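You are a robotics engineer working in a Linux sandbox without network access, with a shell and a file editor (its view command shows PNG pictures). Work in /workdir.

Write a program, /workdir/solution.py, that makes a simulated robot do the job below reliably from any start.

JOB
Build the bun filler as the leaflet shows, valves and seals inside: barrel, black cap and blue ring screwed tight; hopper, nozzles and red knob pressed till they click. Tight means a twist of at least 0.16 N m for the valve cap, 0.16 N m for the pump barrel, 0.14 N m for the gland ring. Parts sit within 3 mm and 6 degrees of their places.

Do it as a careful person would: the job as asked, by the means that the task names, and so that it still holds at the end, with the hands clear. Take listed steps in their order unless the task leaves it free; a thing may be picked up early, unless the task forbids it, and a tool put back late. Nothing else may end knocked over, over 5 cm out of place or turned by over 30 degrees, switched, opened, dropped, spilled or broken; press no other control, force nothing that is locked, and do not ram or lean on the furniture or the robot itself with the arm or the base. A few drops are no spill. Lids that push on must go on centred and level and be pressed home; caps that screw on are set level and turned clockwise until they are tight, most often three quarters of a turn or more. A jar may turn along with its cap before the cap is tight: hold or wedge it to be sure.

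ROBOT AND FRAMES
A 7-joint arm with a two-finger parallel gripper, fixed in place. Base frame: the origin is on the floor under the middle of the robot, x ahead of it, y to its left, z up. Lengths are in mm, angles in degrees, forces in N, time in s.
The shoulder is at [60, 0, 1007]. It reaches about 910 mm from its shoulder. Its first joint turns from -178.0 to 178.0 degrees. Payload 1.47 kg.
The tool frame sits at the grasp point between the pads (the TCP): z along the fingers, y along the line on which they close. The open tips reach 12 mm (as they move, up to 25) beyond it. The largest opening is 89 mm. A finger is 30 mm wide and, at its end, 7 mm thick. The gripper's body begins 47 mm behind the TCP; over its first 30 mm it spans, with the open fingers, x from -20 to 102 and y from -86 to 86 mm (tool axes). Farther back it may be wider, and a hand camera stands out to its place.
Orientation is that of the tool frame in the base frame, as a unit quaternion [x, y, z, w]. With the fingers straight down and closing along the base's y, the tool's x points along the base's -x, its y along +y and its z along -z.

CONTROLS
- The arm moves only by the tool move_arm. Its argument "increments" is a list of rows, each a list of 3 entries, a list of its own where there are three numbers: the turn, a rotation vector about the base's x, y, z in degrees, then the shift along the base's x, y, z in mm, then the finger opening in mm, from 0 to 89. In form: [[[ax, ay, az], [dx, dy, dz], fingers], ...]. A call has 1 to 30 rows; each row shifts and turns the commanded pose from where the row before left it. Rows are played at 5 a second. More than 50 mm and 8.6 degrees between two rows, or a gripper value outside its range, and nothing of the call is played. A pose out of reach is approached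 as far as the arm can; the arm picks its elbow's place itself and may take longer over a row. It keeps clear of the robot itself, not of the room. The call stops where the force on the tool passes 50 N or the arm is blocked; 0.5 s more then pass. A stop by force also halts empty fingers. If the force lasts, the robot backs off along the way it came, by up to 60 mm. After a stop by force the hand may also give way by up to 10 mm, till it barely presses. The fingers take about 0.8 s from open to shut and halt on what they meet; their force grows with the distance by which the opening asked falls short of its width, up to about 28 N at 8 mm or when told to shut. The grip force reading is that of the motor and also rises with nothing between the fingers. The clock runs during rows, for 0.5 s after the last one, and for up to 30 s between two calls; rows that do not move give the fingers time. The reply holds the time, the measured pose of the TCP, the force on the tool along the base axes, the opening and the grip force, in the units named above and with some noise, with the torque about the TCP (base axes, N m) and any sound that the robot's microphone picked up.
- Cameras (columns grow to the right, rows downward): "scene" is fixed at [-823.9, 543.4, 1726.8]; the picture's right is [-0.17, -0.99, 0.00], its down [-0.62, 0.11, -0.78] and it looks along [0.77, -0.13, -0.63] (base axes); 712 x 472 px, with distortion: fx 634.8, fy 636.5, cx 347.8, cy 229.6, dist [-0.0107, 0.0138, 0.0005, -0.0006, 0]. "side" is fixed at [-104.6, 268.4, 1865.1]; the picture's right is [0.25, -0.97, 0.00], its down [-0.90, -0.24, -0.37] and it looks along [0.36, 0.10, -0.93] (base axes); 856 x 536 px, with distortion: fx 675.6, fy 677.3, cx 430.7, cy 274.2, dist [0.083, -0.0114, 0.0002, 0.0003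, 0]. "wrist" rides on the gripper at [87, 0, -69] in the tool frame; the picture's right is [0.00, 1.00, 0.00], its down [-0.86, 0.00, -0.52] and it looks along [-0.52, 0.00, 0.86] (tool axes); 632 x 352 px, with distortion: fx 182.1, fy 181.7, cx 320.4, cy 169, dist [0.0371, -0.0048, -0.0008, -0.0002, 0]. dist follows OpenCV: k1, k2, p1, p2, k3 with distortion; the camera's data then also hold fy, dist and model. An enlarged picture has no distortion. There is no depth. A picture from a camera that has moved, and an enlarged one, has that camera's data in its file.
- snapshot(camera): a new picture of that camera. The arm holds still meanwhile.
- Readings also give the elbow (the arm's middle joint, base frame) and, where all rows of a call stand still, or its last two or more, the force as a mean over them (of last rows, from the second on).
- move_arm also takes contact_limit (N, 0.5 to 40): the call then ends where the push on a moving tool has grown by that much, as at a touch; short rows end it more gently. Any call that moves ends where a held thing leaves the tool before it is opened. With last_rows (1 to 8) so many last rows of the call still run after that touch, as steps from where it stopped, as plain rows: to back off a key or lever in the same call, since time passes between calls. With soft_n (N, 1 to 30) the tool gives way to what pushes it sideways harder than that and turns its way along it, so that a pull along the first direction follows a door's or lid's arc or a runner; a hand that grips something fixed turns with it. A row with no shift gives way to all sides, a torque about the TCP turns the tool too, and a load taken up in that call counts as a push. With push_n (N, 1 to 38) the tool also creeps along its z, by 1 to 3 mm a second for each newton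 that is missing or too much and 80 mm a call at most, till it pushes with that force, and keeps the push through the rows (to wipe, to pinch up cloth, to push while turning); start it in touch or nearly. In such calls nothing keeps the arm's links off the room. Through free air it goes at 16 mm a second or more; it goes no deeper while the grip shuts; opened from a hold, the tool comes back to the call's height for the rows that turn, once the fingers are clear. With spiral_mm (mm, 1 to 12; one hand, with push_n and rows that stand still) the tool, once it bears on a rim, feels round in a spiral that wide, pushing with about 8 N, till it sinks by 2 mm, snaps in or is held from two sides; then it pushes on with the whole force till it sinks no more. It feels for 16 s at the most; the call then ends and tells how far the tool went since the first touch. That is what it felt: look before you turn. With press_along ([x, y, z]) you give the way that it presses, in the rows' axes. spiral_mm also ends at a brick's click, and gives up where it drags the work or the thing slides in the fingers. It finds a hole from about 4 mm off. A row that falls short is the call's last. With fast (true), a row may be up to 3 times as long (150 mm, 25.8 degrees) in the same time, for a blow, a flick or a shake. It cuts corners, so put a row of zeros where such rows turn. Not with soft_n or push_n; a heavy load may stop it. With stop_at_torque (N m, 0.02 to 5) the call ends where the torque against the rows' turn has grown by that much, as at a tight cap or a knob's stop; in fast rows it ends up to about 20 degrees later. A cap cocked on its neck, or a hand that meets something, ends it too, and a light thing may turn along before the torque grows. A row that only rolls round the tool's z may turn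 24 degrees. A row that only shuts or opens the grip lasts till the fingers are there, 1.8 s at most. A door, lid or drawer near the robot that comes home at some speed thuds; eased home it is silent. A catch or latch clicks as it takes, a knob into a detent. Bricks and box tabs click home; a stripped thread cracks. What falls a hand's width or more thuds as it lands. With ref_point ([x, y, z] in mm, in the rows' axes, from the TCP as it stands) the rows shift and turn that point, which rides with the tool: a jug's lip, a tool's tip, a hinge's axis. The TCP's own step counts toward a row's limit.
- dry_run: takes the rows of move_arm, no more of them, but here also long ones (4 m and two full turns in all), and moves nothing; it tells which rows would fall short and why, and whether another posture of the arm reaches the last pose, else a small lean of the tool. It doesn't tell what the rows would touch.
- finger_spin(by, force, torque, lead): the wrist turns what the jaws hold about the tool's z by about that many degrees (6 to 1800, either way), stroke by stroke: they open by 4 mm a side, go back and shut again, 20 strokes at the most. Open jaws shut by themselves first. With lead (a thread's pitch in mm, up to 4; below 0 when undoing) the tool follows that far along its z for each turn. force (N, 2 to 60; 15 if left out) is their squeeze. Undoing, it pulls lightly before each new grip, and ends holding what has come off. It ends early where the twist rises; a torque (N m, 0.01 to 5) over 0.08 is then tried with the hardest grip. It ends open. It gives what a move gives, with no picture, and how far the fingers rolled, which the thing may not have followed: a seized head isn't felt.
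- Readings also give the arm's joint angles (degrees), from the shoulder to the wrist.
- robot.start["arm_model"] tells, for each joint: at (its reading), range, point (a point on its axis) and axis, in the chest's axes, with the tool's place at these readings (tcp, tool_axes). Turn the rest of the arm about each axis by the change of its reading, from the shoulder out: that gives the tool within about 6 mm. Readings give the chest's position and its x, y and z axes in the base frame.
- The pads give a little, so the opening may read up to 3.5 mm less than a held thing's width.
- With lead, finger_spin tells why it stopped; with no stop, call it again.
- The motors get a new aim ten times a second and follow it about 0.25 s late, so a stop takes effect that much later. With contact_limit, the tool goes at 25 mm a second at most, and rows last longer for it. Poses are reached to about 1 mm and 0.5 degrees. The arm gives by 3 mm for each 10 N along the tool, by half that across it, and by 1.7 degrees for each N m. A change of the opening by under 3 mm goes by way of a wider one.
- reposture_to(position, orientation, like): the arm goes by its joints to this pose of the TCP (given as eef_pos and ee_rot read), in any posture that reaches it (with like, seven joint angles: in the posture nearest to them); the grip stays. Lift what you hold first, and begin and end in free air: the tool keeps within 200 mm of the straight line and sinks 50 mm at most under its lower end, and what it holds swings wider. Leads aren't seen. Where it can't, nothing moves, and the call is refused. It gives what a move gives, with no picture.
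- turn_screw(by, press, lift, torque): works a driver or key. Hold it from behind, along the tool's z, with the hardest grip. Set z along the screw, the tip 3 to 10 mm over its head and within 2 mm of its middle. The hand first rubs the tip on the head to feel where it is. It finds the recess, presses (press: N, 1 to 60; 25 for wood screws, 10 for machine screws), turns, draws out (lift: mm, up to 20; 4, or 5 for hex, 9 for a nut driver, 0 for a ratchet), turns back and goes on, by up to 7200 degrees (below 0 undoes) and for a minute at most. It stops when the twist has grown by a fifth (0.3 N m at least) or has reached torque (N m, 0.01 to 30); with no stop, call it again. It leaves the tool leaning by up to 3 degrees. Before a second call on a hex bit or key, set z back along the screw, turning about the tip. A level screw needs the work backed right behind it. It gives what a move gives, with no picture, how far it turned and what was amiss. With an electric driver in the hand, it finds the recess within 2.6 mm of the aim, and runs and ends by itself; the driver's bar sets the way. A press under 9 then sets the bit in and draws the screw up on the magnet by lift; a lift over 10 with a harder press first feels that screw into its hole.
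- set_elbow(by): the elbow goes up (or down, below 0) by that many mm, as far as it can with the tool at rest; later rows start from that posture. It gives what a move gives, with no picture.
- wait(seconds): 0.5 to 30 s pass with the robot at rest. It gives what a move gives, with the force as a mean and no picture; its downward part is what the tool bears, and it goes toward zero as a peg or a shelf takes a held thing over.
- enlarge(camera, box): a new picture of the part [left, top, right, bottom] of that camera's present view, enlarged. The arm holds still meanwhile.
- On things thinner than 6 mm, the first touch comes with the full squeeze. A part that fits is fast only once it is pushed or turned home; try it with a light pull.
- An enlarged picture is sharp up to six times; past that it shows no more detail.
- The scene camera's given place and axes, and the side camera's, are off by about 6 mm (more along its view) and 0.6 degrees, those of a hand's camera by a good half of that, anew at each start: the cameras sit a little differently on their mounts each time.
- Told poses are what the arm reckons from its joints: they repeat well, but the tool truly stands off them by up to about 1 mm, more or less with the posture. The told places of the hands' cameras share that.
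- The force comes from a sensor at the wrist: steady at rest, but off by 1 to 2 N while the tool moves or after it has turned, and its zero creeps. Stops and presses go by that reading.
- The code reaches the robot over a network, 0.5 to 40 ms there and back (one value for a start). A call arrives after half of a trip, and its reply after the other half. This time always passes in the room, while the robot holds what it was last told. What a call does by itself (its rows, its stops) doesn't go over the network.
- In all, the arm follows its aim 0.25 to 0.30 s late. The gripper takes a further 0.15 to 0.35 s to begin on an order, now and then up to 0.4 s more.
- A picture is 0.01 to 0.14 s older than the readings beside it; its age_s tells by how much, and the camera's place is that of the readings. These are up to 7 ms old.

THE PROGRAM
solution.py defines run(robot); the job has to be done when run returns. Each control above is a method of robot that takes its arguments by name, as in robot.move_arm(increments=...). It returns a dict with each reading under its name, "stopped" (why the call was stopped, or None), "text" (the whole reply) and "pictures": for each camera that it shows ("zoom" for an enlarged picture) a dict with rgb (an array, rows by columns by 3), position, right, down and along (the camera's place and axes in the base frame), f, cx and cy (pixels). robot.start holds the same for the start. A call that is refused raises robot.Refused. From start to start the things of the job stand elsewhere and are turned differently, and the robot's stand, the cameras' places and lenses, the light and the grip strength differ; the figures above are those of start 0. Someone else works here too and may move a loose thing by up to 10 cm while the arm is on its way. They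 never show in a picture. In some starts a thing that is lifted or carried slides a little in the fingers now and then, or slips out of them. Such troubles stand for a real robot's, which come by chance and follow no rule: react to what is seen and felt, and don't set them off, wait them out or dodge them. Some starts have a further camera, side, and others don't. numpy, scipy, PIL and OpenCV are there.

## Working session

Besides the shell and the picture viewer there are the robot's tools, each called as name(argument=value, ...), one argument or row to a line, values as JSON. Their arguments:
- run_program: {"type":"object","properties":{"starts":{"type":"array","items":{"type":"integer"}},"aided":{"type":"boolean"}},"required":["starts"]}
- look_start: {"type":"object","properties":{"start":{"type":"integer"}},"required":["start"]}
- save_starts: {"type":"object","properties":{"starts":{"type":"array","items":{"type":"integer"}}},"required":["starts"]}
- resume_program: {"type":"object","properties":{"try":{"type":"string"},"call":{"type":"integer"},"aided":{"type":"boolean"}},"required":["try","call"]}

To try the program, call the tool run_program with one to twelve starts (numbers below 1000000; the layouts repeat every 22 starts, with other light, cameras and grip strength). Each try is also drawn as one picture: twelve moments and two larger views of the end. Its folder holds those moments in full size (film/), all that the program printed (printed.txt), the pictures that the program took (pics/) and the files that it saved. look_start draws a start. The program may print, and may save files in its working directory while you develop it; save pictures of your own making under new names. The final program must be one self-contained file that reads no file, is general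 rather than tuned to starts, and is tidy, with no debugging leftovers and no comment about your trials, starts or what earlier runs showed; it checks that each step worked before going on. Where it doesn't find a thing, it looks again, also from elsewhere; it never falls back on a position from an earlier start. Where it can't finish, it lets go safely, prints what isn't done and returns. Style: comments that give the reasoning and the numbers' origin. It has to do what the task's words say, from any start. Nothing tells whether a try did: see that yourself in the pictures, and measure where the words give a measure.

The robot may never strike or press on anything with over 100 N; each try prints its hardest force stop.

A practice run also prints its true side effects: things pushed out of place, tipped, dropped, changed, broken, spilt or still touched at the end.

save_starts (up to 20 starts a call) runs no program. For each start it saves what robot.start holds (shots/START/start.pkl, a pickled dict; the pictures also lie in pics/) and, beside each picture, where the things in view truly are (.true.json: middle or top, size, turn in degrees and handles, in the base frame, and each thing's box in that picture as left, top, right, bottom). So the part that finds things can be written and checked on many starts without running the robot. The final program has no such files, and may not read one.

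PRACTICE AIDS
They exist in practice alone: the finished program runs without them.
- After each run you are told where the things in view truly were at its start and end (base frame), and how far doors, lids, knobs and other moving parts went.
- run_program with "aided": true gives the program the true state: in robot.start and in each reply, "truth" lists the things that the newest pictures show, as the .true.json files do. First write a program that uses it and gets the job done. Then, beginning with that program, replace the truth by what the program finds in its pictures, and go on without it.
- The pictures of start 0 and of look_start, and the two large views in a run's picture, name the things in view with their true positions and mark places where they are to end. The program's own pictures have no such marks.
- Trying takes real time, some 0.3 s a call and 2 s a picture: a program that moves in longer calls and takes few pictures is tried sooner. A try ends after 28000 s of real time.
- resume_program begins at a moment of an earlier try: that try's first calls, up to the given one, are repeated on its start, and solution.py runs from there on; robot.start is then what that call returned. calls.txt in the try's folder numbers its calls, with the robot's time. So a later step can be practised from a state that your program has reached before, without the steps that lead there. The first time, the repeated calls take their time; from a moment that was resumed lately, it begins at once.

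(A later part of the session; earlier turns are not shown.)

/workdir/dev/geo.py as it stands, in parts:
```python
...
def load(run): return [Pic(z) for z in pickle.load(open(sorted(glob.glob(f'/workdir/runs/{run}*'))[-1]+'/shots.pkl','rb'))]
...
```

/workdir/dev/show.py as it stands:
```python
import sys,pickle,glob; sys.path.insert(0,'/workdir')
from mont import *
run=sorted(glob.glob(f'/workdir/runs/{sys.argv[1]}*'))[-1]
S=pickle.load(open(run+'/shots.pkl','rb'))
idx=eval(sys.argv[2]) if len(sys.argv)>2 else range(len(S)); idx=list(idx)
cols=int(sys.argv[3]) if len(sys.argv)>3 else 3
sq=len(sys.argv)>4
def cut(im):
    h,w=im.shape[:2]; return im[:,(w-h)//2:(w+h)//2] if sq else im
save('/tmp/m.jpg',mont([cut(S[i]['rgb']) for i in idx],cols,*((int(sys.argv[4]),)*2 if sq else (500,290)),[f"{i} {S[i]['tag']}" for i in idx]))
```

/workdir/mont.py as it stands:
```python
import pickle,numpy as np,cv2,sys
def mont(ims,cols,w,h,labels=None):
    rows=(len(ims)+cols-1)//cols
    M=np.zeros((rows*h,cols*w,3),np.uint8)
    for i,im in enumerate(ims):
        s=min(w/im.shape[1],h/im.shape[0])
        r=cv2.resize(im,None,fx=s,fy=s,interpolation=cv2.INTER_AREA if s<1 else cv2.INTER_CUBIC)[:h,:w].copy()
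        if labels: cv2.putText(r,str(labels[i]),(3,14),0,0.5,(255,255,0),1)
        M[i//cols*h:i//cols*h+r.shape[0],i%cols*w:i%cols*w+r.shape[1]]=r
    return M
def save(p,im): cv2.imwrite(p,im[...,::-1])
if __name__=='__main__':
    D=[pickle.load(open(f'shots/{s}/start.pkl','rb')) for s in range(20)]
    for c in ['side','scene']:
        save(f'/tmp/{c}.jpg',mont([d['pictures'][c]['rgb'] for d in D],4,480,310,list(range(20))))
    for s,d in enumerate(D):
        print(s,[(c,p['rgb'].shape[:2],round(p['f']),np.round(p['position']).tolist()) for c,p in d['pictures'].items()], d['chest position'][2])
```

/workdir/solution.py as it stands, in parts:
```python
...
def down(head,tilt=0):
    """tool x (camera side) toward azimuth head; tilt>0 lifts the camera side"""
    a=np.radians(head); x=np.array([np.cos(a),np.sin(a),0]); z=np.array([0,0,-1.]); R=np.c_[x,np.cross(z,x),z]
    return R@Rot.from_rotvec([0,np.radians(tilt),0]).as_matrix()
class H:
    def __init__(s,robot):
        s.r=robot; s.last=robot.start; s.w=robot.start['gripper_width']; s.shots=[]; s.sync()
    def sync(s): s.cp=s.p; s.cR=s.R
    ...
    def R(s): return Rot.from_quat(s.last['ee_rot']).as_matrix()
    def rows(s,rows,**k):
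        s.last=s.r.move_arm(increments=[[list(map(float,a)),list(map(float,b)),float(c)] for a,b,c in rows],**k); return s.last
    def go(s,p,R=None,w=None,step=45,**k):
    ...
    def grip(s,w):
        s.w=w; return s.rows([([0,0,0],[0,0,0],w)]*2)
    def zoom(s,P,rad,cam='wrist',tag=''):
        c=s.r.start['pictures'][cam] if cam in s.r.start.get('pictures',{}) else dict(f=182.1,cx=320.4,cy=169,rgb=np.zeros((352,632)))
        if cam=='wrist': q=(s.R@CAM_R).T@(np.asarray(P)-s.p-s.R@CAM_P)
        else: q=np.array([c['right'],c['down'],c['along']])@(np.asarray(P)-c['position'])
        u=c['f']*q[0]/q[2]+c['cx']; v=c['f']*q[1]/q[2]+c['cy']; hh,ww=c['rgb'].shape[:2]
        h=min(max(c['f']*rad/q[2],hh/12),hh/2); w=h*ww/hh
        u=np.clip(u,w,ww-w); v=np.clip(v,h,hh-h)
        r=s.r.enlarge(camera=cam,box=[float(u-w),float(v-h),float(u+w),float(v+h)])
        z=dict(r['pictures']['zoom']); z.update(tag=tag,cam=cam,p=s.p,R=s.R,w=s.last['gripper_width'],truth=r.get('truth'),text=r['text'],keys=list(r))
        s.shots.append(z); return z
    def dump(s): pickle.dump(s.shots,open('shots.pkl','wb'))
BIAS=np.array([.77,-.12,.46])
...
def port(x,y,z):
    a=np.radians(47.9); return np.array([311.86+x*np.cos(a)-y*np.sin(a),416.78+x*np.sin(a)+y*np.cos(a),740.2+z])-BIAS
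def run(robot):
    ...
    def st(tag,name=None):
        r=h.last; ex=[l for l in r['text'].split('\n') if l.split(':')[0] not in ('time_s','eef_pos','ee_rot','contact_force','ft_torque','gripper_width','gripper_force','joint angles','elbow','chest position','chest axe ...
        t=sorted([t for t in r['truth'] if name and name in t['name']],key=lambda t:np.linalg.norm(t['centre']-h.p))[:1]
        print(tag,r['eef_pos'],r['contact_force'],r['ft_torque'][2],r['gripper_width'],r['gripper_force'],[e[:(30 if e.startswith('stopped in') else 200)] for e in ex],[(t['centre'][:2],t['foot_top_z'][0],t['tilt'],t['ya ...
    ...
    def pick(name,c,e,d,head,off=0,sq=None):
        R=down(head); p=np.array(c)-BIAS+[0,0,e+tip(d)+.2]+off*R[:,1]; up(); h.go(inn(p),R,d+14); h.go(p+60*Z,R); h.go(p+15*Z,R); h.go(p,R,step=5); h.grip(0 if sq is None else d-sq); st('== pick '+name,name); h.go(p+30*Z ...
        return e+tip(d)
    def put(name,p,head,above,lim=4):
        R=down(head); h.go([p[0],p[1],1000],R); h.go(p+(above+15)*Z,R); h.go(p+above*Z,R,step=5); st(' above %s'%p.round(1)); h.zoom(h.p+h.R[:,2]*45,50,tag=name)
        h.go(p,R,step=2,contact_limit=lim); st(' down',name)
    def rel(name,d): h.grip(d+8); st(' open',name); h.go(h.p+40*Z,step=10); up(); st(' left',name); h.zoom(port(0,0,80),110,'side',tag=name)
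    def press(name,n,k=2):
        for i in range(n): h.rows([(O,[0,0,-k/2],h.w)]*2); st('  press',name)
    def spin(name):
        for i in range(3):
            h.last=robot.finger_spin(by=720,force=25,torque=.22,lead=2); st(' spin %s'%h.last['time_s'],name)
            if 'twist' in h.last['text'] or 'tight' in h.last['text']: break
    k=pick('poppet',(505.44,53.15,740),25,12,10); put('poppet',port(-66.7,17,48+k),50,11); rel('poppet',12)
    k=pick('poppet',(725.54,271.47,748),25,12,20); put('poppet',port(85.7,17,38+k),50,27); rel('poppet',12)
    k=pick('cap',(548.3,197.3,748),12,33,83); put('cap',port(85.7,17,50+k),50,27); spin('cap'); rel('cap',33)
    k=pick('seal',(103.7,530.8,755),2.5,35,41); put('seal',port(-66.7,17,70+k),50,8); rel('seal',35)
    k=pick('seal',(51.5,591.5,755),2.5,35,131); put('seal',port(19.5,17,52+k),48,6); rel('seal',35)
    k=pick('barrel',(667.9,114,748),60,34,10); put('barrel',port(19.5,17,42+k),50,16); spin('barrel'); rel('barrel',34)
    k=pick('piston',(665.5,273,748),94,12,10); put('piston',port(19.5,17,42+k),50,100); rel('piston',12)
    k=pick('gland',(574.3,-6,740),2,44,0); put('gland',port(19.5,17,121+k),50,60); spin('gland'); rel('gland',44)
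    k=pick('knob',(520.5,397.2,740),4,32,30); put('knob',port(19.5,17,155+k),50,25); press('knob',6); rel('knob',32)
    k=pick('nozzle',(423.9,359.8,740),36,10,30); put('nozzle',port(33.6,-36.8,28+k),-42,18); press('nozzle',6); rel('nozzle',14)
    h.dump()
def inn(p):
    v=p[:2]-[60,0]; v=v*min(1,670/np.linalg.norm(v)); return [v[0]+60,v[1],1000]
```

```bash
cd /workdir; head -58 runs/006*/printed.txt | sed 's/\.0\b//g; s/, /,/g; s/\[\] //g'
```

```text
== pick poppet [504.9,53.8,789.5] [-1.6,1.8,-0.1] -0.09 12 28.2 [([506,54],740,0,162)]
 lifted [504.7,53.5,1000.4] [-1.4,1.6,-0.6] -0.1 12 27.8 [([505,53],951,1,162)]
 above [253.8 378.8 837.6] [254.1,378.8,848.6] [-1.1,1,0.2] -0.09 12 27.4 []
 down [253.3,378.8,838.4] [0.2,1,-0.2] 0.01 12 28.2 [([254,379],789,1,-158)]
 open [253.3,378.6,837.6] [-0.3,0.1,0] 0.02 19.6 0.1 [([255,379],778,0,-163)]
 left [253.5,378.2,1000] [-0.2,0.3,-0.3] 0 19.6 0.1 [([255,379],778,0,-163)]
== pick poppet [724.7,270.9,797.1] [-0.4,0.1,-0.1] 0 12 28 [([726,272],748,1,37)]
 lifted [680.2,253.1,1000.7] [-0.2,0.1,0.5] 0.01 12 28 [([682,254],952,1,37)]
 above [355.9 491.9 827.6] [355.9,491.7,854.2] [-0.1,0.1,-0.1] 0.02 12 27.8 []
 down [355.3,491.7,827.2] [-0.3,0,0.1] 0.01 12 28.3 [([356,493],778,1,67)]
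 open [355.1,491.7,827] [0,0,0.3] -0.01 19.6 0.1 [([357,493],778,0,65)]
 left [355.1,491.6,999.1] [0.2,-0.1,-0.5] 0.01 19.6 0 [([357,493],778,0,65)]
== pick cap [547.3,197,783.6] [0.3,-0.1,0.3] 0 32.9 27.7 [([549,198],749,0,-119)]
 lifted [547.3,197.6,1000.5] [0.2,-0.4,-0.1] 0 32.9 27.5 [([548,199],965,1,-119)]
 above [355.9 491.9 826.2] [355.6,492.1,853.6] [0,0,0] -0.01 32.9 27.6 []
 down [355.9,492,835.4] [-0.5,-0.5,0] 0 32.9 28 ['stopped in row 12: the force o'] [([357,494],800,1,-152)]
 spin 118.1 [356.3,491.1,830.8] [0.9,-0.5,-0.1] 0.06 48.8 0 ['fingers rolled: 720','strokes: 5'] [([357,493],795,0,-153)]
 spin 168.5 [356,492.4,828.2] [0.5,0,0] 0.01 49.6 0 ['fingers rolled: 489','strokes: 5','stopped: the twist at the wrist rose to the torque asked for'] [([357,493],792,0,33)]
 open [356,492.4,828.2] [0.5,0,0.1] 0.02 41.5 0 [([357,493],792,0,33)]
 left [355.7,492.3,1000.6] [-0.4,0,-0.1] 0.02 41.2 0.1 [([357,493],792,0,33)]
== pick seal [103.4,532.2,784.2] [0.1,-0.1,-0.1] 0 14.8 2.2 ['stops so far: 1,the hardest at 50 N','stopped in row 1: the force on'] [([98,539],747,13,-46)]
 lifted [102.7,530.6,1000.9] [0.3,-0.4,0.5] 0.01 0 20.1 ['stops so far: 1,the hardest at 50 N'] [([97,541],748,0,-46)]
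 above [253.8 378.8 836.5] [254,378.8,844.5] [-0.2,-0.2,-0.2] 0.01 0 19.9 ['stops so far: 1,the hardest at 50 N'] []
 down [253.4,379.3,837.5] [-0.6,-0.6,2.6] 0.01 0 22.1 ['stops so far: 1,the hardest at 50 N'] [([97,541],748,0,-46)]
 open [253.4,379.4,836.5] [-0.3,-0.3,0.2] 0 42.8 0.1 ['stops so far: 1,the hardest at 50 N'] [([97,541],748,0,-46)]
 left [253,378.4,1000.1] [-0.4,0,-0.1] 0 42.8 0.1 ['stops so far: 1,the hardest at 50 N'] [([97,541],748,0,-46)]
== pick seal [50.4,592.1,784.4] [0.7,-1.9,6.3] 0.03 0 22.1 ['stops so far: 1,the hardest at 50 N'] [([62,600],755,0,-68)]
 lifted [51,590.2,999.2] [1.1,-0.4,-0.5] 0.05 0 22.4 ['stops so far: 1,the hardest at 50 N'] [([62,600],746,18,-67)]
 above [311.5 442.8 818.5] [311.4,443.5,824.9] [0.1,-0.3,0.3] 0.01 0 22.5 ['stops so far: 1,the hardest at 50 N'] []
 down [311.6,442.6,818.2] [0.3,0.1,-0.1] 0 0 23.2 ['stops so far: 1,the hardest at 50 N'] [([97,541],748,0,-46)]
 open [311.6,442.5,818.1] [0.1,0.5,-0.5] 0 42.4 0 ['stops so far: 1,the hardest at 50 N'] [([97,541],748,0,-46)]
 left [312.6,441.3,999.3] [-0.3,0.4,-0.1] -0.01 42.8 0 ['stops so far: 1,the hardest at 50 N'] [([97,541],748,0,-46)]
== pick barrel [666.6,114.2,831.4] [-0.4,0.3,0.1] -0.02 34.4 27.7 ['stops so far: 1,the hardest at 50 N'] [([668,114],748,0,174)]
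 lifted [667.2,113.5,999.6] [0.1,0.5,-2.3] -0.02 34.4 27.8 ['stops so far: 1,the hardest at 50 N'] [([669,114],916,0,174)]
 above [311.5 442.8 866.1] [312.2,443.5,882.2] [0,0.2,-2.6] -0.01 34.4 27.7 ['stops so far: 1,the hardest at 50 N'] []
 down [311,442.3,873.8] [0.6,0.8,-2.7] -0.01 34 29 ['stops so far: 1,the hardest at 50 N','stopped in row 6: the force on'] [([312,444],790,0,-146)]
 spin 293.7 [311.5,442.8,870] [-0.3,-0.1,0.2] 0 52 0.1 ['stops so far: 1,the hardest at 50 N','fingers rolled: 720','strokes: 6'] [([312,444],786,0,-146)]
 spin 332.7 [311.3,442.7,868.8] [0.1,-0.1,0.4] 0 52 0.1 ['stops so far: 1,the hardest at 50 N','fingers rolled: 333','strokes: 5','stopped: the twist at the wrist rose to the torque asked for'] [([312,444],784,0,-143)]
 open [311.3,442.7,868.8] [-0.3,0,0.3] 0 42 0.1 ['stops so far: 1,the hardest at 50 N'] [([312,444],784,0,-143)]
 left [311,442.2,999.5] [0.4,0.2,0.6] 0 42 0.1 ['stops so far: 1,the hardest at 50 N'] [([312,444],784,0,-143)]
== pick piston [664.9,272.8,866.2] [-0.4,0.3,0.3] -0.01 12 27.6 ['stops so far: 1,the hardest at 50 N'] [([665,273],748,0,-42)]
 lifted [665.7,273.2,999.8] [0,0.5,-0.8] -0.01 12 28.1 ['stops so far: 1,the hardest at 50 N'] [([666,273],882,0,-42)]
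 above [311.5 442.8 900.6] [311.7,442.8,1000.3] [-0.3,-0.1,-0.9] 0.01 12 28.3 ['stops so far: 1,the hardest at 50 N'] []
 down [311.9,443.3,900.8] [0,0.2,-1] 0 12 28.1 ['stops so far: 1,the hardest at 50 N'] [([312,444],782,0,-2)]
 open [312,443.4,900.8] [0.2,0.3,-0.1] -0.01 19.9 0 ['stops so far: 1,the hardest at 50 N'] [([312,444],778,0,-5)]
 left [311.7,442.8,999.7] [0.1,-0.1,-0.4] -0.01 19.9 0.1 ['stops so far: 1,the hardest at 50 N'] [([312,444],778,0,-5)]
== pick gland [573,-5.6,764.9] [0.4,0.6,0] -0.02 43.2 27.4 ['stops so far: 1,the hardest at 50 N'] [([575,-6],740,0,102)]
 lifted [572.8,-6,998.7] [-0.3,0.2,-0.6] -0.02 43.2 27.8 ['stops so far: 1,the hardest at 50 N'] [([574,-6],974,0,102)]
 above [311.5 442.8 886.1] [311.6,443.9,945.6] [-0.1,-0.1,-0.4] 0 43.2 27.8 ['stops so far: 1,the hardest at 50 N'] []
 down [311.9,444,907.4] [-0.1,-0.2,0] 0.01 43.2 27.9 ['stops so far: 1,the hardest at 50 N','stopped in row 22: the force o'] [([313,445],882,0,152)]
 spin 415.4 [311.5,443.6,910.5] [0.6,0.2,0.2] 0.01 12 27.8 ['stops so far: 1,the hardest at 50 N','fingers rolled: 140','strokes: 2','stopped: the grip shut on nothing'] [([312,444],870,0,15)]
 spin 456.5 [311.7,443.2,910.7] [0.7,-0.4,-0.2] 0.02 19.2 0 ['stops so far: 1,the hardest at 50 N','fingers rolled: 720','strokes: 5'] [([312,444],870,0,7)]
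 spin 506.9 [311.8,442.9,910.9] [0.6,-0.2,0.1] 0.03 19.2 0.1 ['stops so far: 1,the hardest at 50 N','fingers rolled: 720','strokes: 5'] [([312,444],870,0,14)]
 open [311.8,442.9,910.9] [0.4,-0.6,-0.1] 0.03 52 0.1 ['stops so far: 1,the hardest at 50 N'] [([312,444],870,0,14)]
 left [311.4,442.5,998.9] [0.8,-0.1,-0.2] 0.02 52 0 ['stops so far: 1,the hardest at 50 N'] [([312,444],870,0,14)]
== pick knob [518.8,397.7,768.6] [-0.1,-0.2,0.1] 0 31.6 28.7 ['stops so far: 1,the hardest at 50 N'] [([521,399],740,0,-14)]
 lifted [520.1,396.9,999.5] [0,0.2,-0.2] -0.01 31.6 27.9 ['stops so far: 1,the hardest at 50 N'] [([522,398],971,0,-14)]
 above [311.5 442.8 923.3] [311.7,441.9,948] [0.4,0.3,-0.1] 0 31.6 28.2 ['stops so far: 1,the hardest at 50 N'] []
```

```bash
cd /workdir; sed -n 59,63p runs/006*/printed.txt | sed "s/\.0\b//g; s/, /,/g; s/'stops so far[^']*'//g"; grep -n -i "sound\|click\|heard" runs/006*/printed.txt runs/006*/calls.txt | head -3; sed -n '52,62p' runs/006*/calls.txt | cut -c1-150; python3 dev/show.py 006 "[0,1,6,7,15,16,18,21,22,24,25,27,28,29]" 5 360
```

```text
 down [311.5,443.2,923.8] [0.2,-0.7,1.5] 0 31.6 27.6 [] [([313,444],895,1,6)]
  press [311.4,443.3,922.7] [-2.2,-2.1,3.3] 0 31.6 27.9 ['heard: snap',] [([313,444],894,0,6)]
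  press [311.5,443.3,922.7] [-3.3,-3.4,7.3] 0 31.6 27.9 [] [([313,444],894,0,6)]
  press [311.5,443.3,922.7] [-4.1,-4.9,10.9] 0 31.6 27.5 [] [([313,444],894,0,6)]
  press [311.5,443.4,922.7] [-4.9,-6.6,14.6] 0 31.6 28 [] [([313,445],894,0,6)]
runs/006_start2/printed.txt:60:  press [311.4, 443.3, 922.7] [-2.2, -2.1, 3.3] 0.0 31.6 27.9 ['heard: snap', 'stops so far: 1, the hardest at 50 N'] [([313.0, 444.0], 894.0, 0, 6.0)]
52 168.5 s finger_spin
53 170.0 s move_arm
54 171.4 s move_arm
55 172.5 s move_arm
56 172.5 s enlarge
57 173.3 s move_arm
58 176.6 s move_arm
59 178.1 s move_arm
60 179.0 s move_arm
61 180.3 s move_arm
62 181.7 s move_arm
```

View /tmp/m.jpg

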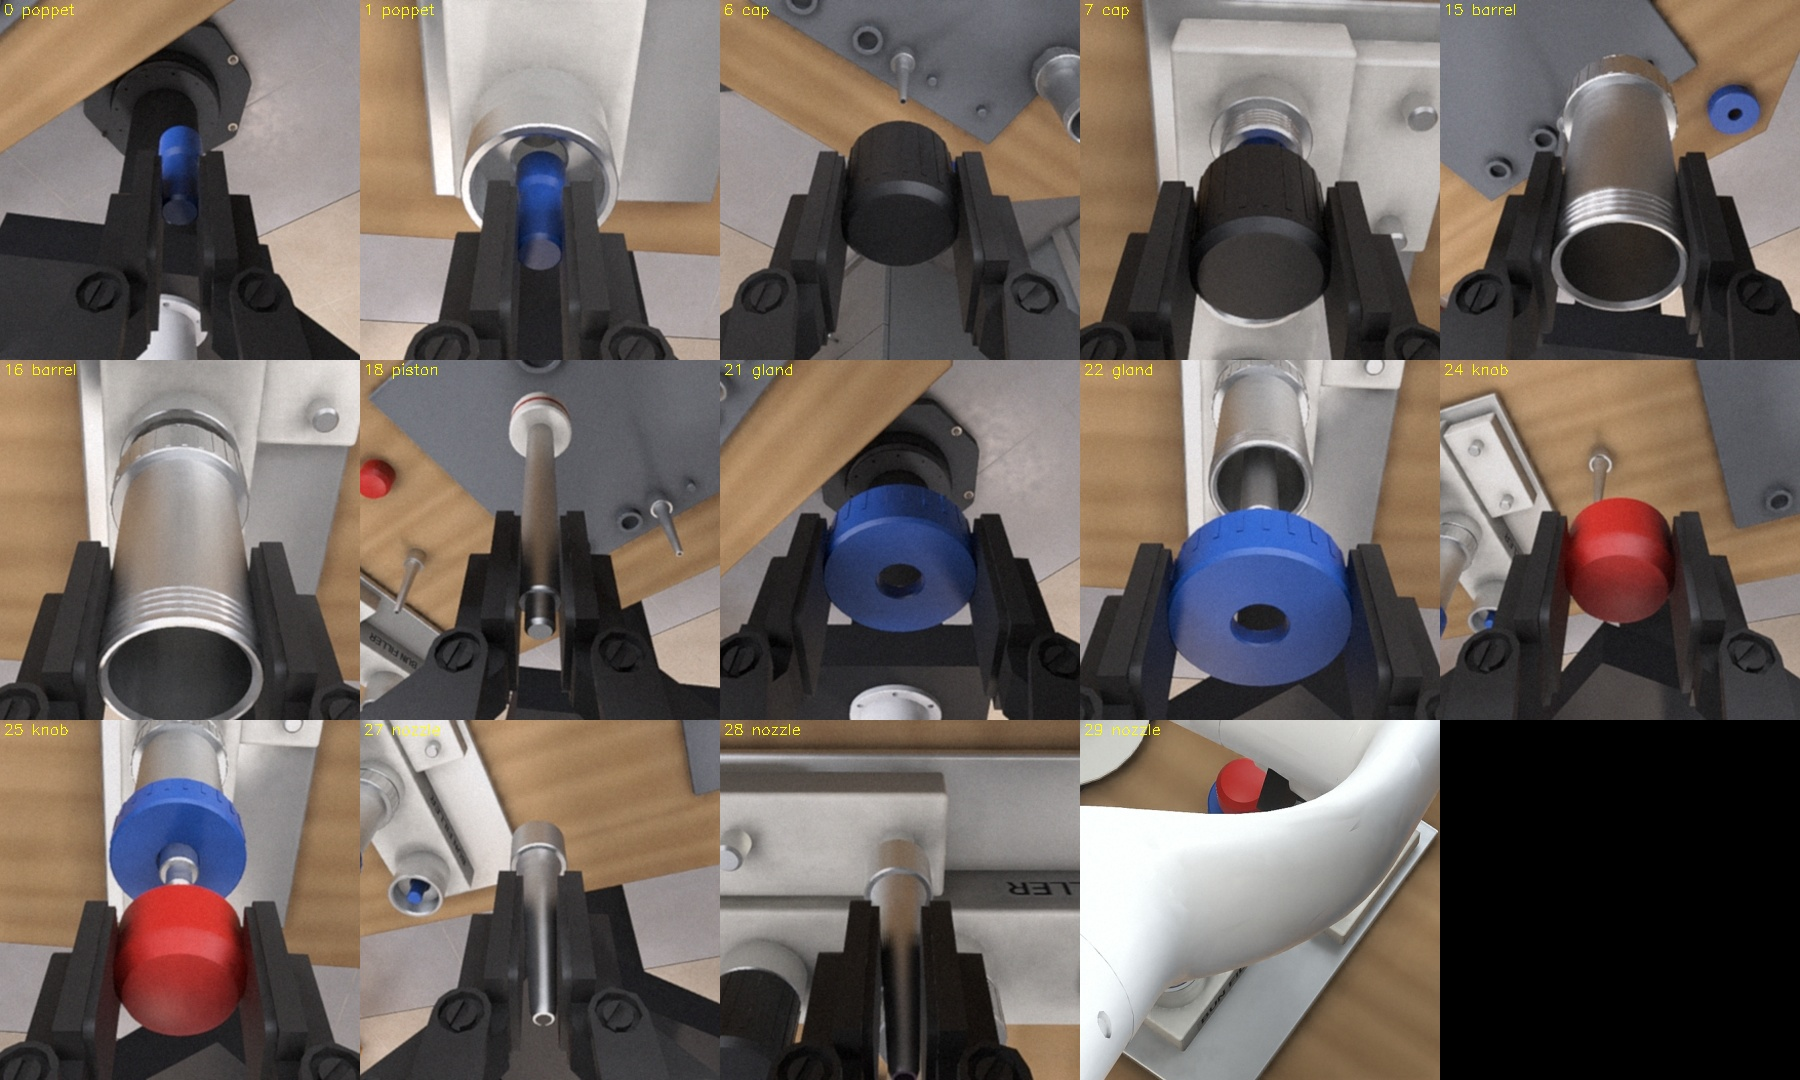

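```bash
cd /workdir; python3 - <<'E'
s=open('solution.py').read()
a=s.index("    k=pick('poppet',(505"); b=s.index("    h.dump()\ndef inn")
s=s[:a]+'''    t0=time.time()
    def push(name,n,k=5,**kw): h.rows([(O,O,h.w)]*k,push_n=n,**kw); st('  push %s t=%s'%(n,h.last['time_s']),name)
    k=pick('seal',(103.7,530.8,755),0,35,41,sq=3); put('seal',port(-66.7,17,71+k),50,6,2); rel('seal',35)
    k=pick('seal',(51.5,591.5,755),-1,35,131,sq=3); put('seal',port(19.5,17,54+k),48,6,2); rel('seal',35)
    k=pick('barrel',(667.9,114,748),60,34,10); put('barrel',port(19.5,17,42+k),50,16); print(time.time()-t0,h.last['time_s']); spin('barrel'); print(time.time()-t0); rel('barrel',34)
    k=pick('piston',(665.5,273,748),94,12,10); put('piston',port(19.5,17,42+k),50,100); rel('piston',12)
    k=pick('gland',(574.3,-6,740),2,44,0); put('gland',port(19.5,17,121+k),50,60); push('gland',8,5,spiral_mm=2); h.go(port(19.5,17,121+k),step=2,contact_limit=4); st('down','gland'); spin('gland'); rel('gland',44)
    k=pick('knob',(520.5,397.2,740),4,32,30); put('knob',port(19.5,17,155+k),50,25); push('knob',15,10); rel('knob',32)
    c=np.array([215,790.5,740])-BIAS; R=down(79,27); g=c+54*R[:,1]+[0,0,86]-R[:,2]*24
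    h.go([180,600,1000],down(79),22); h.go(g+50*Z,R); h.go(g,R,step=10); st('at'); h.grip(0); st('== hopper','hopper'); h.go(g+40*Z,R,step=10); st('lift','hopper'); h.zoom(c+[0,0,110],90,tag='hopper'); h.zoom(c+[0,0,100],80,'scene',tag='hopper')
    d=port(-66.7,17,62)-c; h.go(g+[0,-100,200],R); h.go(g+d+200*Z,R); h.go(g+d+30*Z,R); h.grip(0); st('above %s'%port(-66.7,17,62),'hopper'); h.zoom(c+d+[0,0,90],90,tag='hopper'); h.zoom(c+d+[0,0,70],90,'scene',tag='hopper')
    t=[t for t in h.last['truth'] if 'custard' in t['name']][0]
    h.go(g+d,R,step=2,contact_limit=4); st('down','hopper'); push('hopper',10,5,spiral_mm=4); push('hopper',20,10); rel('hopper',8)
    p=port(-66.7,17,150); h.go([p[0],p[1],1000],down(48),40); h.go(p+20*Z,down(48)); h.go(p-25*Z,step=2,contact_limit=4); st('cone','hopper'); push('hopper',20,15); push('hopper',35,15); rel('hopper',32)
    k=pick('lid',(202.8,578.5,748),18,26,70); put('lid',port(-66.7,17,162+k),50,16); push('lid',10); rel('lid',26)
    k=pick('nozzle',(423.9,359.8,740),36,10,30); put('nozzle',port(89.7,-36.8,28+k),-42,18); push('nozzle',12,10); push('nozzle',20,10); push('nozzle',30,10); rel('nozzle',14)
'''+s[b:]
s=s.replace("'mean force',","'mean force','stops so far',").replace("s.w=robot.start['gripper_width']","s.w=41").replace("'side',tag=name","'wrist',tag=name").replace("c=s.r.start['pictures'][cam] if cam in s.r.start.get('pictures',{})","c=pickle.load(open('/workdir/shots/2/start.pkl','rb'))['pictures'][cam] if 1")
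open('solution.py','w').write(s)
E
```

```text
(no output)
```

resume_program(
  try="006_start2",
  call=55,
  aided=true,
)

```text
start 2: the program ran to its end; ended at 639 s after 185 calls; force stops 0; side effects: none; picture: runs/007_start2/film.png
truly, at the start (base frame, mm): bun filler base middle [312.0, 417.0, 776.0], turned 48.0 degrees; poppet valve middle [726.0, 272.0, 766.0], turned 37.0 degrees; sealing ring middle [51.0, 593.0, 758.0], turned -49.0 degrees; poppet valve middle [506.0, 54.0, 758.0], turned 162.0 degrees; sealing ring middle [104.0, 532.0, 758.0], turned -49.0 degrees; pump piston middle [665.0, 274.0, 810.0], turned -42.0 degrees; hopper lid middle [203.0, 580.0, 764.0], turned -162.0 degrees; filling nozzle middle [424.0, 361.0, 777.0], turned -63.0 degrees; filling nozzle middle [542.0, 138.0, 785.0], turned -21.0 degrees; valve cap middle [549.0, 198.0, 763.0], turned -119.0 degrees; pump barrel middle [668.0, 114.0, 793.0], turned 174.0 degrees; gland ring middle [575.0, -6.0, 748.0], turned 101.0 degrees; plunger knob middle [521.0, 398.0, 753.0], turned -14.0 degrees; custard hopper middle [215.0, 791.0, 795.0], turned 134.0 degrees; grey fittings board middle [605.0, 220.0, 749.0], turned -42.0 degrees
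truly, at the end (base frame, mm): bun filler base middle [312.0, 417.0, 776.0], turned 48.0 degrees; poppet valve middle [357.0, 493.0, 796.0], turned 65.0 degrees; sealing ring middle [313.0, 444.0, 781.0], turned -132.0 degrees; poppet valve middle [255.0, 379.0, 796.0], turned -163.0 degrees; sealing ring middle [255.0, 380.0, 799.0], turned -40.0 degrees; pump piston middle [312.0, 444.0, 846.0], turned -2.0 degrees; hopper lid middle [254.0, 379.0, 921.0], turned 179.0 degrees; filling nozzle middle [400.0, 461.0, 807.0], turned -136.0 degrees; filling nozzle middle [542.0, 138.0, 785.0], turned -21.0 degrees; valve cap middle [357.0, 493.0, 807.0], turned 33.0 degrees; pump barrel middle [312.0, 444.0, 829.0], turned -147.0 degrees; gland ring middle [312.0, 444.0, 872.0], turned 152.0 degrees; plunger knob middle [312.0, 444.0, 913.0], turned 6.0 degrees; custard hopper middle [255.0, 380.0, 857.0], turned 143.0 degrees; bun filler leaflet middle [555.0, 631.0, 873.0], turned -46.0 degrees; grey parts board middle [143.0, 639.0, 749.0], turned -49.0 degrees
0.12 7.9 27.9 [] [([255.0, 380.0], 802.0, 0, 143.0)]
 open [304.2, 367.0, 908.9] [0.1, -0.3, 0.0] 0.02 16.3 0.0 [] [([255.0, 380.0], 802.0, 0, 143.0)]
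 left [304.8, 368.4, 1000.0] [-0.2, -0.1, -0.2] 0.01 16.3 0.0 [] [([255.0, 380.0], 802.0, 0, 143.0)]
cone [253.7, 379.6, 879.0] [-1.1, 0.2, 1.0] -0.02 40.4 0.1 ['stopped in row 18: the force o'] [([255.0, 380.0], 802.0, 0, 143.0)]
  push 20 t=576.5 [254.4, 380.4, 878.7] [-4.6, -8.6, 20.3] 0.0 40.0 0.0 [] [([255.0, 380.0], 802.0, 0, 143.0)]
  push 35 t=580.0 [255.0, 381.3, 878.5] [-7.8, -15.3, 35.4] -0.08 39.6 0.1 [] [([255.0, 380.0], 802.0, 0, 143.0)]
 open [255.0, 381.3, 878.5] [-7.9, -15.6, 35.7] 0.03 39.6 0.1 [] [([255.0, 380.0], 802.0, 0, 143.0)]
 left [253.3, 379.4, 999.5] [0.4, -0.7, -0.4] 0.0 40.4 0.0 [] [([255.0, 380.0], 802.0, 0, 143.0)]
== pick lid [202.5, 579.0, 790.2] [0.1, -0.5, -0.1] 0.01 25.6 27.8 [] [([203.0, 580.0], 748.0, 0, -161.0)]
 lifted [200.6, 578.4, 998.8] [0.1, 0.2, -0.8] 0.02 25.6 27.7 [] [([201.0, 579.0], 956.0, 1, -161.0)]
 above [253.8 378.8 944.6] [253.6, 378.5, 959.5] [0.3, -0.1, -0.5] 0.01 25.6 27.5 [] []
 down [253.8, 378.8, 946.3] [0.2, 1.2, 2.0] -0.05 25.6 27.4 ['heard: snap'] [([254.0, 379.0], 904.0, 0, 179.0)]
  push 10 t=603.3 [253.8, 378.8, 946.3] [-2.1, -2.7, 8.7] 0.0 25.6 28.0 [] [([254.0, 379.0], 904.0, 0, 179.0)]
 open [253.9, 378.8, 946.3] [-0.6, 0.4, -0.3] 0.0 33.6 0.0 [] [([254.0, 379.0], 904.0, 0, 179.0)]
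 left [253.4, 378.6, 999.3] [0.1, 0.3, -0.5] 0.0 33.6 0.2 [] [([254.0, 379.0], 904.0, 0, 179.0)]
== pick nozzle [423.8, 359.6, 800.9] [-0.1, 0.6, 0.0] 0.0 10.8 27.9 [] [([425.0, 360.0], 740.0, 2, -63.0)]
 lifted [422.6, 359.9, 999.4] [0.2, 0.3, -0.6] -0.01 10.8 27.8 [] [([423.0, 360.0], 939.0, 2, -63.0)]
 above [398.5 458.8 828.6] [398.4, 458.6, 846.7] [-0.6, 0.1, -1.1] 0.0 10.8 28.4 [] []
 down [398.6, 459.0, 836.7] [0.3, 1.0, -3.0] 0.01 10.8 28.5 ['stopped in row 7: the force on'] [([399.0, 459.0], 776.0, 0, -136.0)]
  push 12 t=628.8 [399.6, 460.5, 831.9] [-1.8, -1.3, 8.0] 0.0 10.8 28.2 [] [([400.0, 461.0], 771.0, 3, -136.0)]
  push 20 t=631.3 [399.4, 460.6, 830.5] [-3.7, -6.3, 18.7] 0.02 10.8 27.4 ['heard: snap'] [([400.0, 461.0], 770.0, 3, -136.0)]
  push 30 t=633.9 [399.2, 461.1, 824.1] [-7.6, -10.5, 27.5] 0.02 12.0 27.9 [] [([400.0, 461.0], 770.0, 4, -136.0)]
 open [398.9, 460.9, 824.2] [0.0, 0.1, 0.3] 0.0 21.6 0.0 [] [([400.0, 461.0], 770.0, 3, -136.0)]
 left [398.3, 457.9, 999.8] [0.5, 0.0, -0.7] -0.01 21.6 0.1 [] [([400.0, 461.0], 770.0, 3, -136.0)]
```

```bash
cd /workdir; head -n -16 runs/007*/printed.txt | sed 's/\.0\b//g; s/, /,/g; s/\[\] //g' | grep -v "^ left"
```

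```text
== pick seal [102.6,530.8,779.1] [0,0.1,0.3] 0.01 34.8 7.6 [([104,532],756,1,-49)]
 lifted [103.3,531.1,999.9] [-0.4,0.4,-0.1] 0.01 34.8 8.2 [([104,532],977,0,-50)]
 above [253.8 378.8 835. ] [253.5,378.7,841.1] [0.4,0,-0.2] 0 34.8 7.8 []
 down [253.3,378.6,836] [-0.9,-0.4,0.3] 0.01 34.8 8 ['stopped in row 4: the force on'] [([254,380],813,0,-40)]
 open [253.3,378.5,836] [-0.4,-0.2,0.4] 0 43.2 0.2 [([255,380],796,0,-40)]
== pick seal [51.5,592.1,778.3] [0.4,-0.4,-0.1] 0.05 34.8 8 [([52,593],755,2,-49)]
 lifted [50.4,591.5,1000.3] [0.5,-1,0.1] 0.05 34.8 8.2 [([51,592],976,2,-49)]
 above [311.5 442.8 817. ] [310.5,442.3,822.6] [-0.4,0,0.3] 0 34.8 7.8 []
 down [312,443.1,818] [-0.2,0.1,-0.3] -0.01 34.8 8.2 ['stopped in row 3: the force on'] [([313,444],794,2,-132)]
 open [312,443.1,818] [0.2,0.1,-0.4] 0 42.4 0.1 [([312,444],778,0,-132)]
== pick barrel [667.3,114.2,831.4] [-0.7,0.1,1.7] -0.02 34.4 27.7 [([668,114],748,0,174)]
 lifted [666.7,113.8,1000.1] [0,0.2,-2.2] -0.02 34.4 27.7 [([668,114],917,0,174)]
 above [311.5 442.8 866.1] [312,443.1,882] [0.2,0.3,-2.5] -0.01 34.4 28.1 []
 down [311.5,443,873.8] [0.4,0.3,-2.3] 0 34.4 27.9 ['stopped in row 6: the force on'] [([312,444],790,0,-146)]
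81.5398907661438 237.4
 spin 291.1 [311.7,443.3,870.5] [-0.1,0.2,0.1] 0 52 0 ['fingers rolled: 720','strokes: 6'] [([312,444],786,0,-145)]
 spin 329.5 [311.2,443.7,868.4] [0.6,-0.5,0.2] 0.03 52 0.1 ['fingers rolled: 356','strokes: 5','stopped: the twist at the wrist rose to the torque asked for'] [([312,444],784,0,-143)]
184.58195209503174
 open [311.2,443.7,868.4] [0.6,-0.4,0.2] 0.03 42 0 [([312,444],784,0,-143)]
== pick piston [665,273.4,867.5] [-1.4,0.2,2.3] -0.01 12 28 [([666,274],748,0,-42)]
 lifted [664.1,273.3,1001.1] [-0.3,0.1,-0.4] -0.01 12 28.1 [([665,274],882,1,-42)]
 above [311.5 442.8 900.6] [311.9,442.8,1000] [-0.2,0,-0.5] 0.01 12 27.9 []
 down [312.2,443.3,903.5] [-0.2,-0.2,-0.2] 0 12 27.5 ['stopped in row 20: the force o'] [([313,444],784,1,-2)]
 open [312.2,443.3,903.5] [-0.1,0.1,-0.4] 0 19.9 0.1 [([312,444],784,0,-2)]
== pick gland [573.5,-5.9,764.5] [0.1,0.1,-0.2] 0 42.8 27.6 [([575,-6],740,0,102)]
 lifted [572.7,-5.3,1000.3] [-0.5,0,-0.8] -0.01 42.8 27.5 [([574,-6],976,0,102)]
 above [311.5 442.8 886.1] [312.1,442.1,946.3] [-0.1,0.3,-0.9] 0 42.8 28.1 []
 down [311.4,442.8,894.6] [-0.4,0,0.5] 0.03 42.8 27.8 ['stopped in row 29: the force o'] [([312,444],870,0,152)]
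  push 8 t=406.7 [311.4,442.8,894.6] [-0.4,5.4,5.6] -0.02 42.8 27 ['the tool went since the first touch: [0,-0.1,0]'] [([312,444],870,0,152)]
down [311.4,442.9,894.7] [-0.6,0.5,0.9] -0.03 42.8 26.6 ['stopped in row 2: the force on'] [([312,444],870,0,152)]
 spin 462.9 [312,443.5,890.7] [-0.1,0,-0.2] -0.01 64 0 ['fingers rolled: 720','strokes: 6'] [([312,444],866,0,153)]
 spin 503.5 [311.6,443.5,889.1] [0.6,-0.2,-0.2] 0.03 64 0 ['fingers rolled: 347','strokes: 5','stopped: the twist at the wrist rose to the torque asked for'] [([312,444],864,0,152)]
 open [311.6,443.5,889.1] [0.8,-0.2,-0.2] 0.03 52 0 [([312,444],864,0,152)]
== pick knob [520.2,397.3,767.7] [0.1,0.2,0.2] -0.01 31.6 27.9 [([521,397],740,0,-14)]
 lifted [518.9,397.2,999.6] [-0.2,0,-0.9] 0 31.6 28 [([520,398],972,1,-14)]
 above [311.5 442.8 923.3] [312.1,442.8,948.2] [0.6,0.3,0] -0.01 31.6 27.7 []
 down [312.1,443.3,927.8] [-0.2,0,-0.6] 0 31.6 28 ['heard: snap','stopped in row 13: the force o'] [([313,444],900,0,6)]
  push 15 t=529.5 [312.1,443.7,927.6] [-3.8,-4.6,14.6] 0 31.6 27.9 [([313,444],900,0,6)]
 open [312,443.6,927.8] [0.2,-0.2,0] 0.01 39.6 0 [([312,444],900,0,6)]
at [264.3,769.6,845.9] [-0.1,-0.4,-0.6] -0.01 21.6 0.1 []
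== hopper [264.7,769.5,845.9] [-0.2,-0.6,-0.4] -0.04 7.9 28.2 [([215,786],737,3,141)]
lift [265.3,769.3,886.6] [0,-0.5,-3.3] -0.02 7.9 27.7 [([216,786],777,3,141)]
above [253.75895522 378.80746393 801.74      ] [304.9,357.7,939.6] [-0.3,-0.3,-3.1] -0.03 7.9 27.1 [([255,375],830,3,141)]
down [304.9,358.3,915.6] [-0.5,1.4,-2.8] -0.1 7.6 27.2 ['stopped in row 15: the force o'] [([255,376],806,4,141)]
  push 10 t=559 [304.1,366.2,908.8] [1.4,4.7,-2.3] -0.13 7.9 28.1 ['the tool went since the first touch: [-1.8,4.7,0.7]','heard: snap','stopped in row 5: it sank and '] [([255,380],802,0,142)]
  push 20 t=561.6 [304.2,367,908.8] [-8,-7.8,15.1] 0.12 7.9 27.9 [([255,380],802,0,143)]
 open [304.2,367,908.9] [0.1,-0.3,0] 0.02 16.3 0 [([255,380],802,0,143)]
cone [253.7,379.6,879] [-1.1,0.2,1] -0.02 40.4 0.1 ['stopped in row 18: the force o'] [([255,380],802,0,143)]
  push 20 t=576.5 [254.4,380.4,878.7] [-4.6,-8.6,20.3] 0 40 0 [([255,380],802,0,143)]
  push 35 t=580 [255,381.3,878.5] [-7.8,-15.3,35.4] -0.08 39.6 0.1 [([255,380],802,0,143)]
 open [255,381.3,878.5] [-7.9,-15.6,35.7] 0.03 39.6 0.1 [([255,380],802,0,143)]
```

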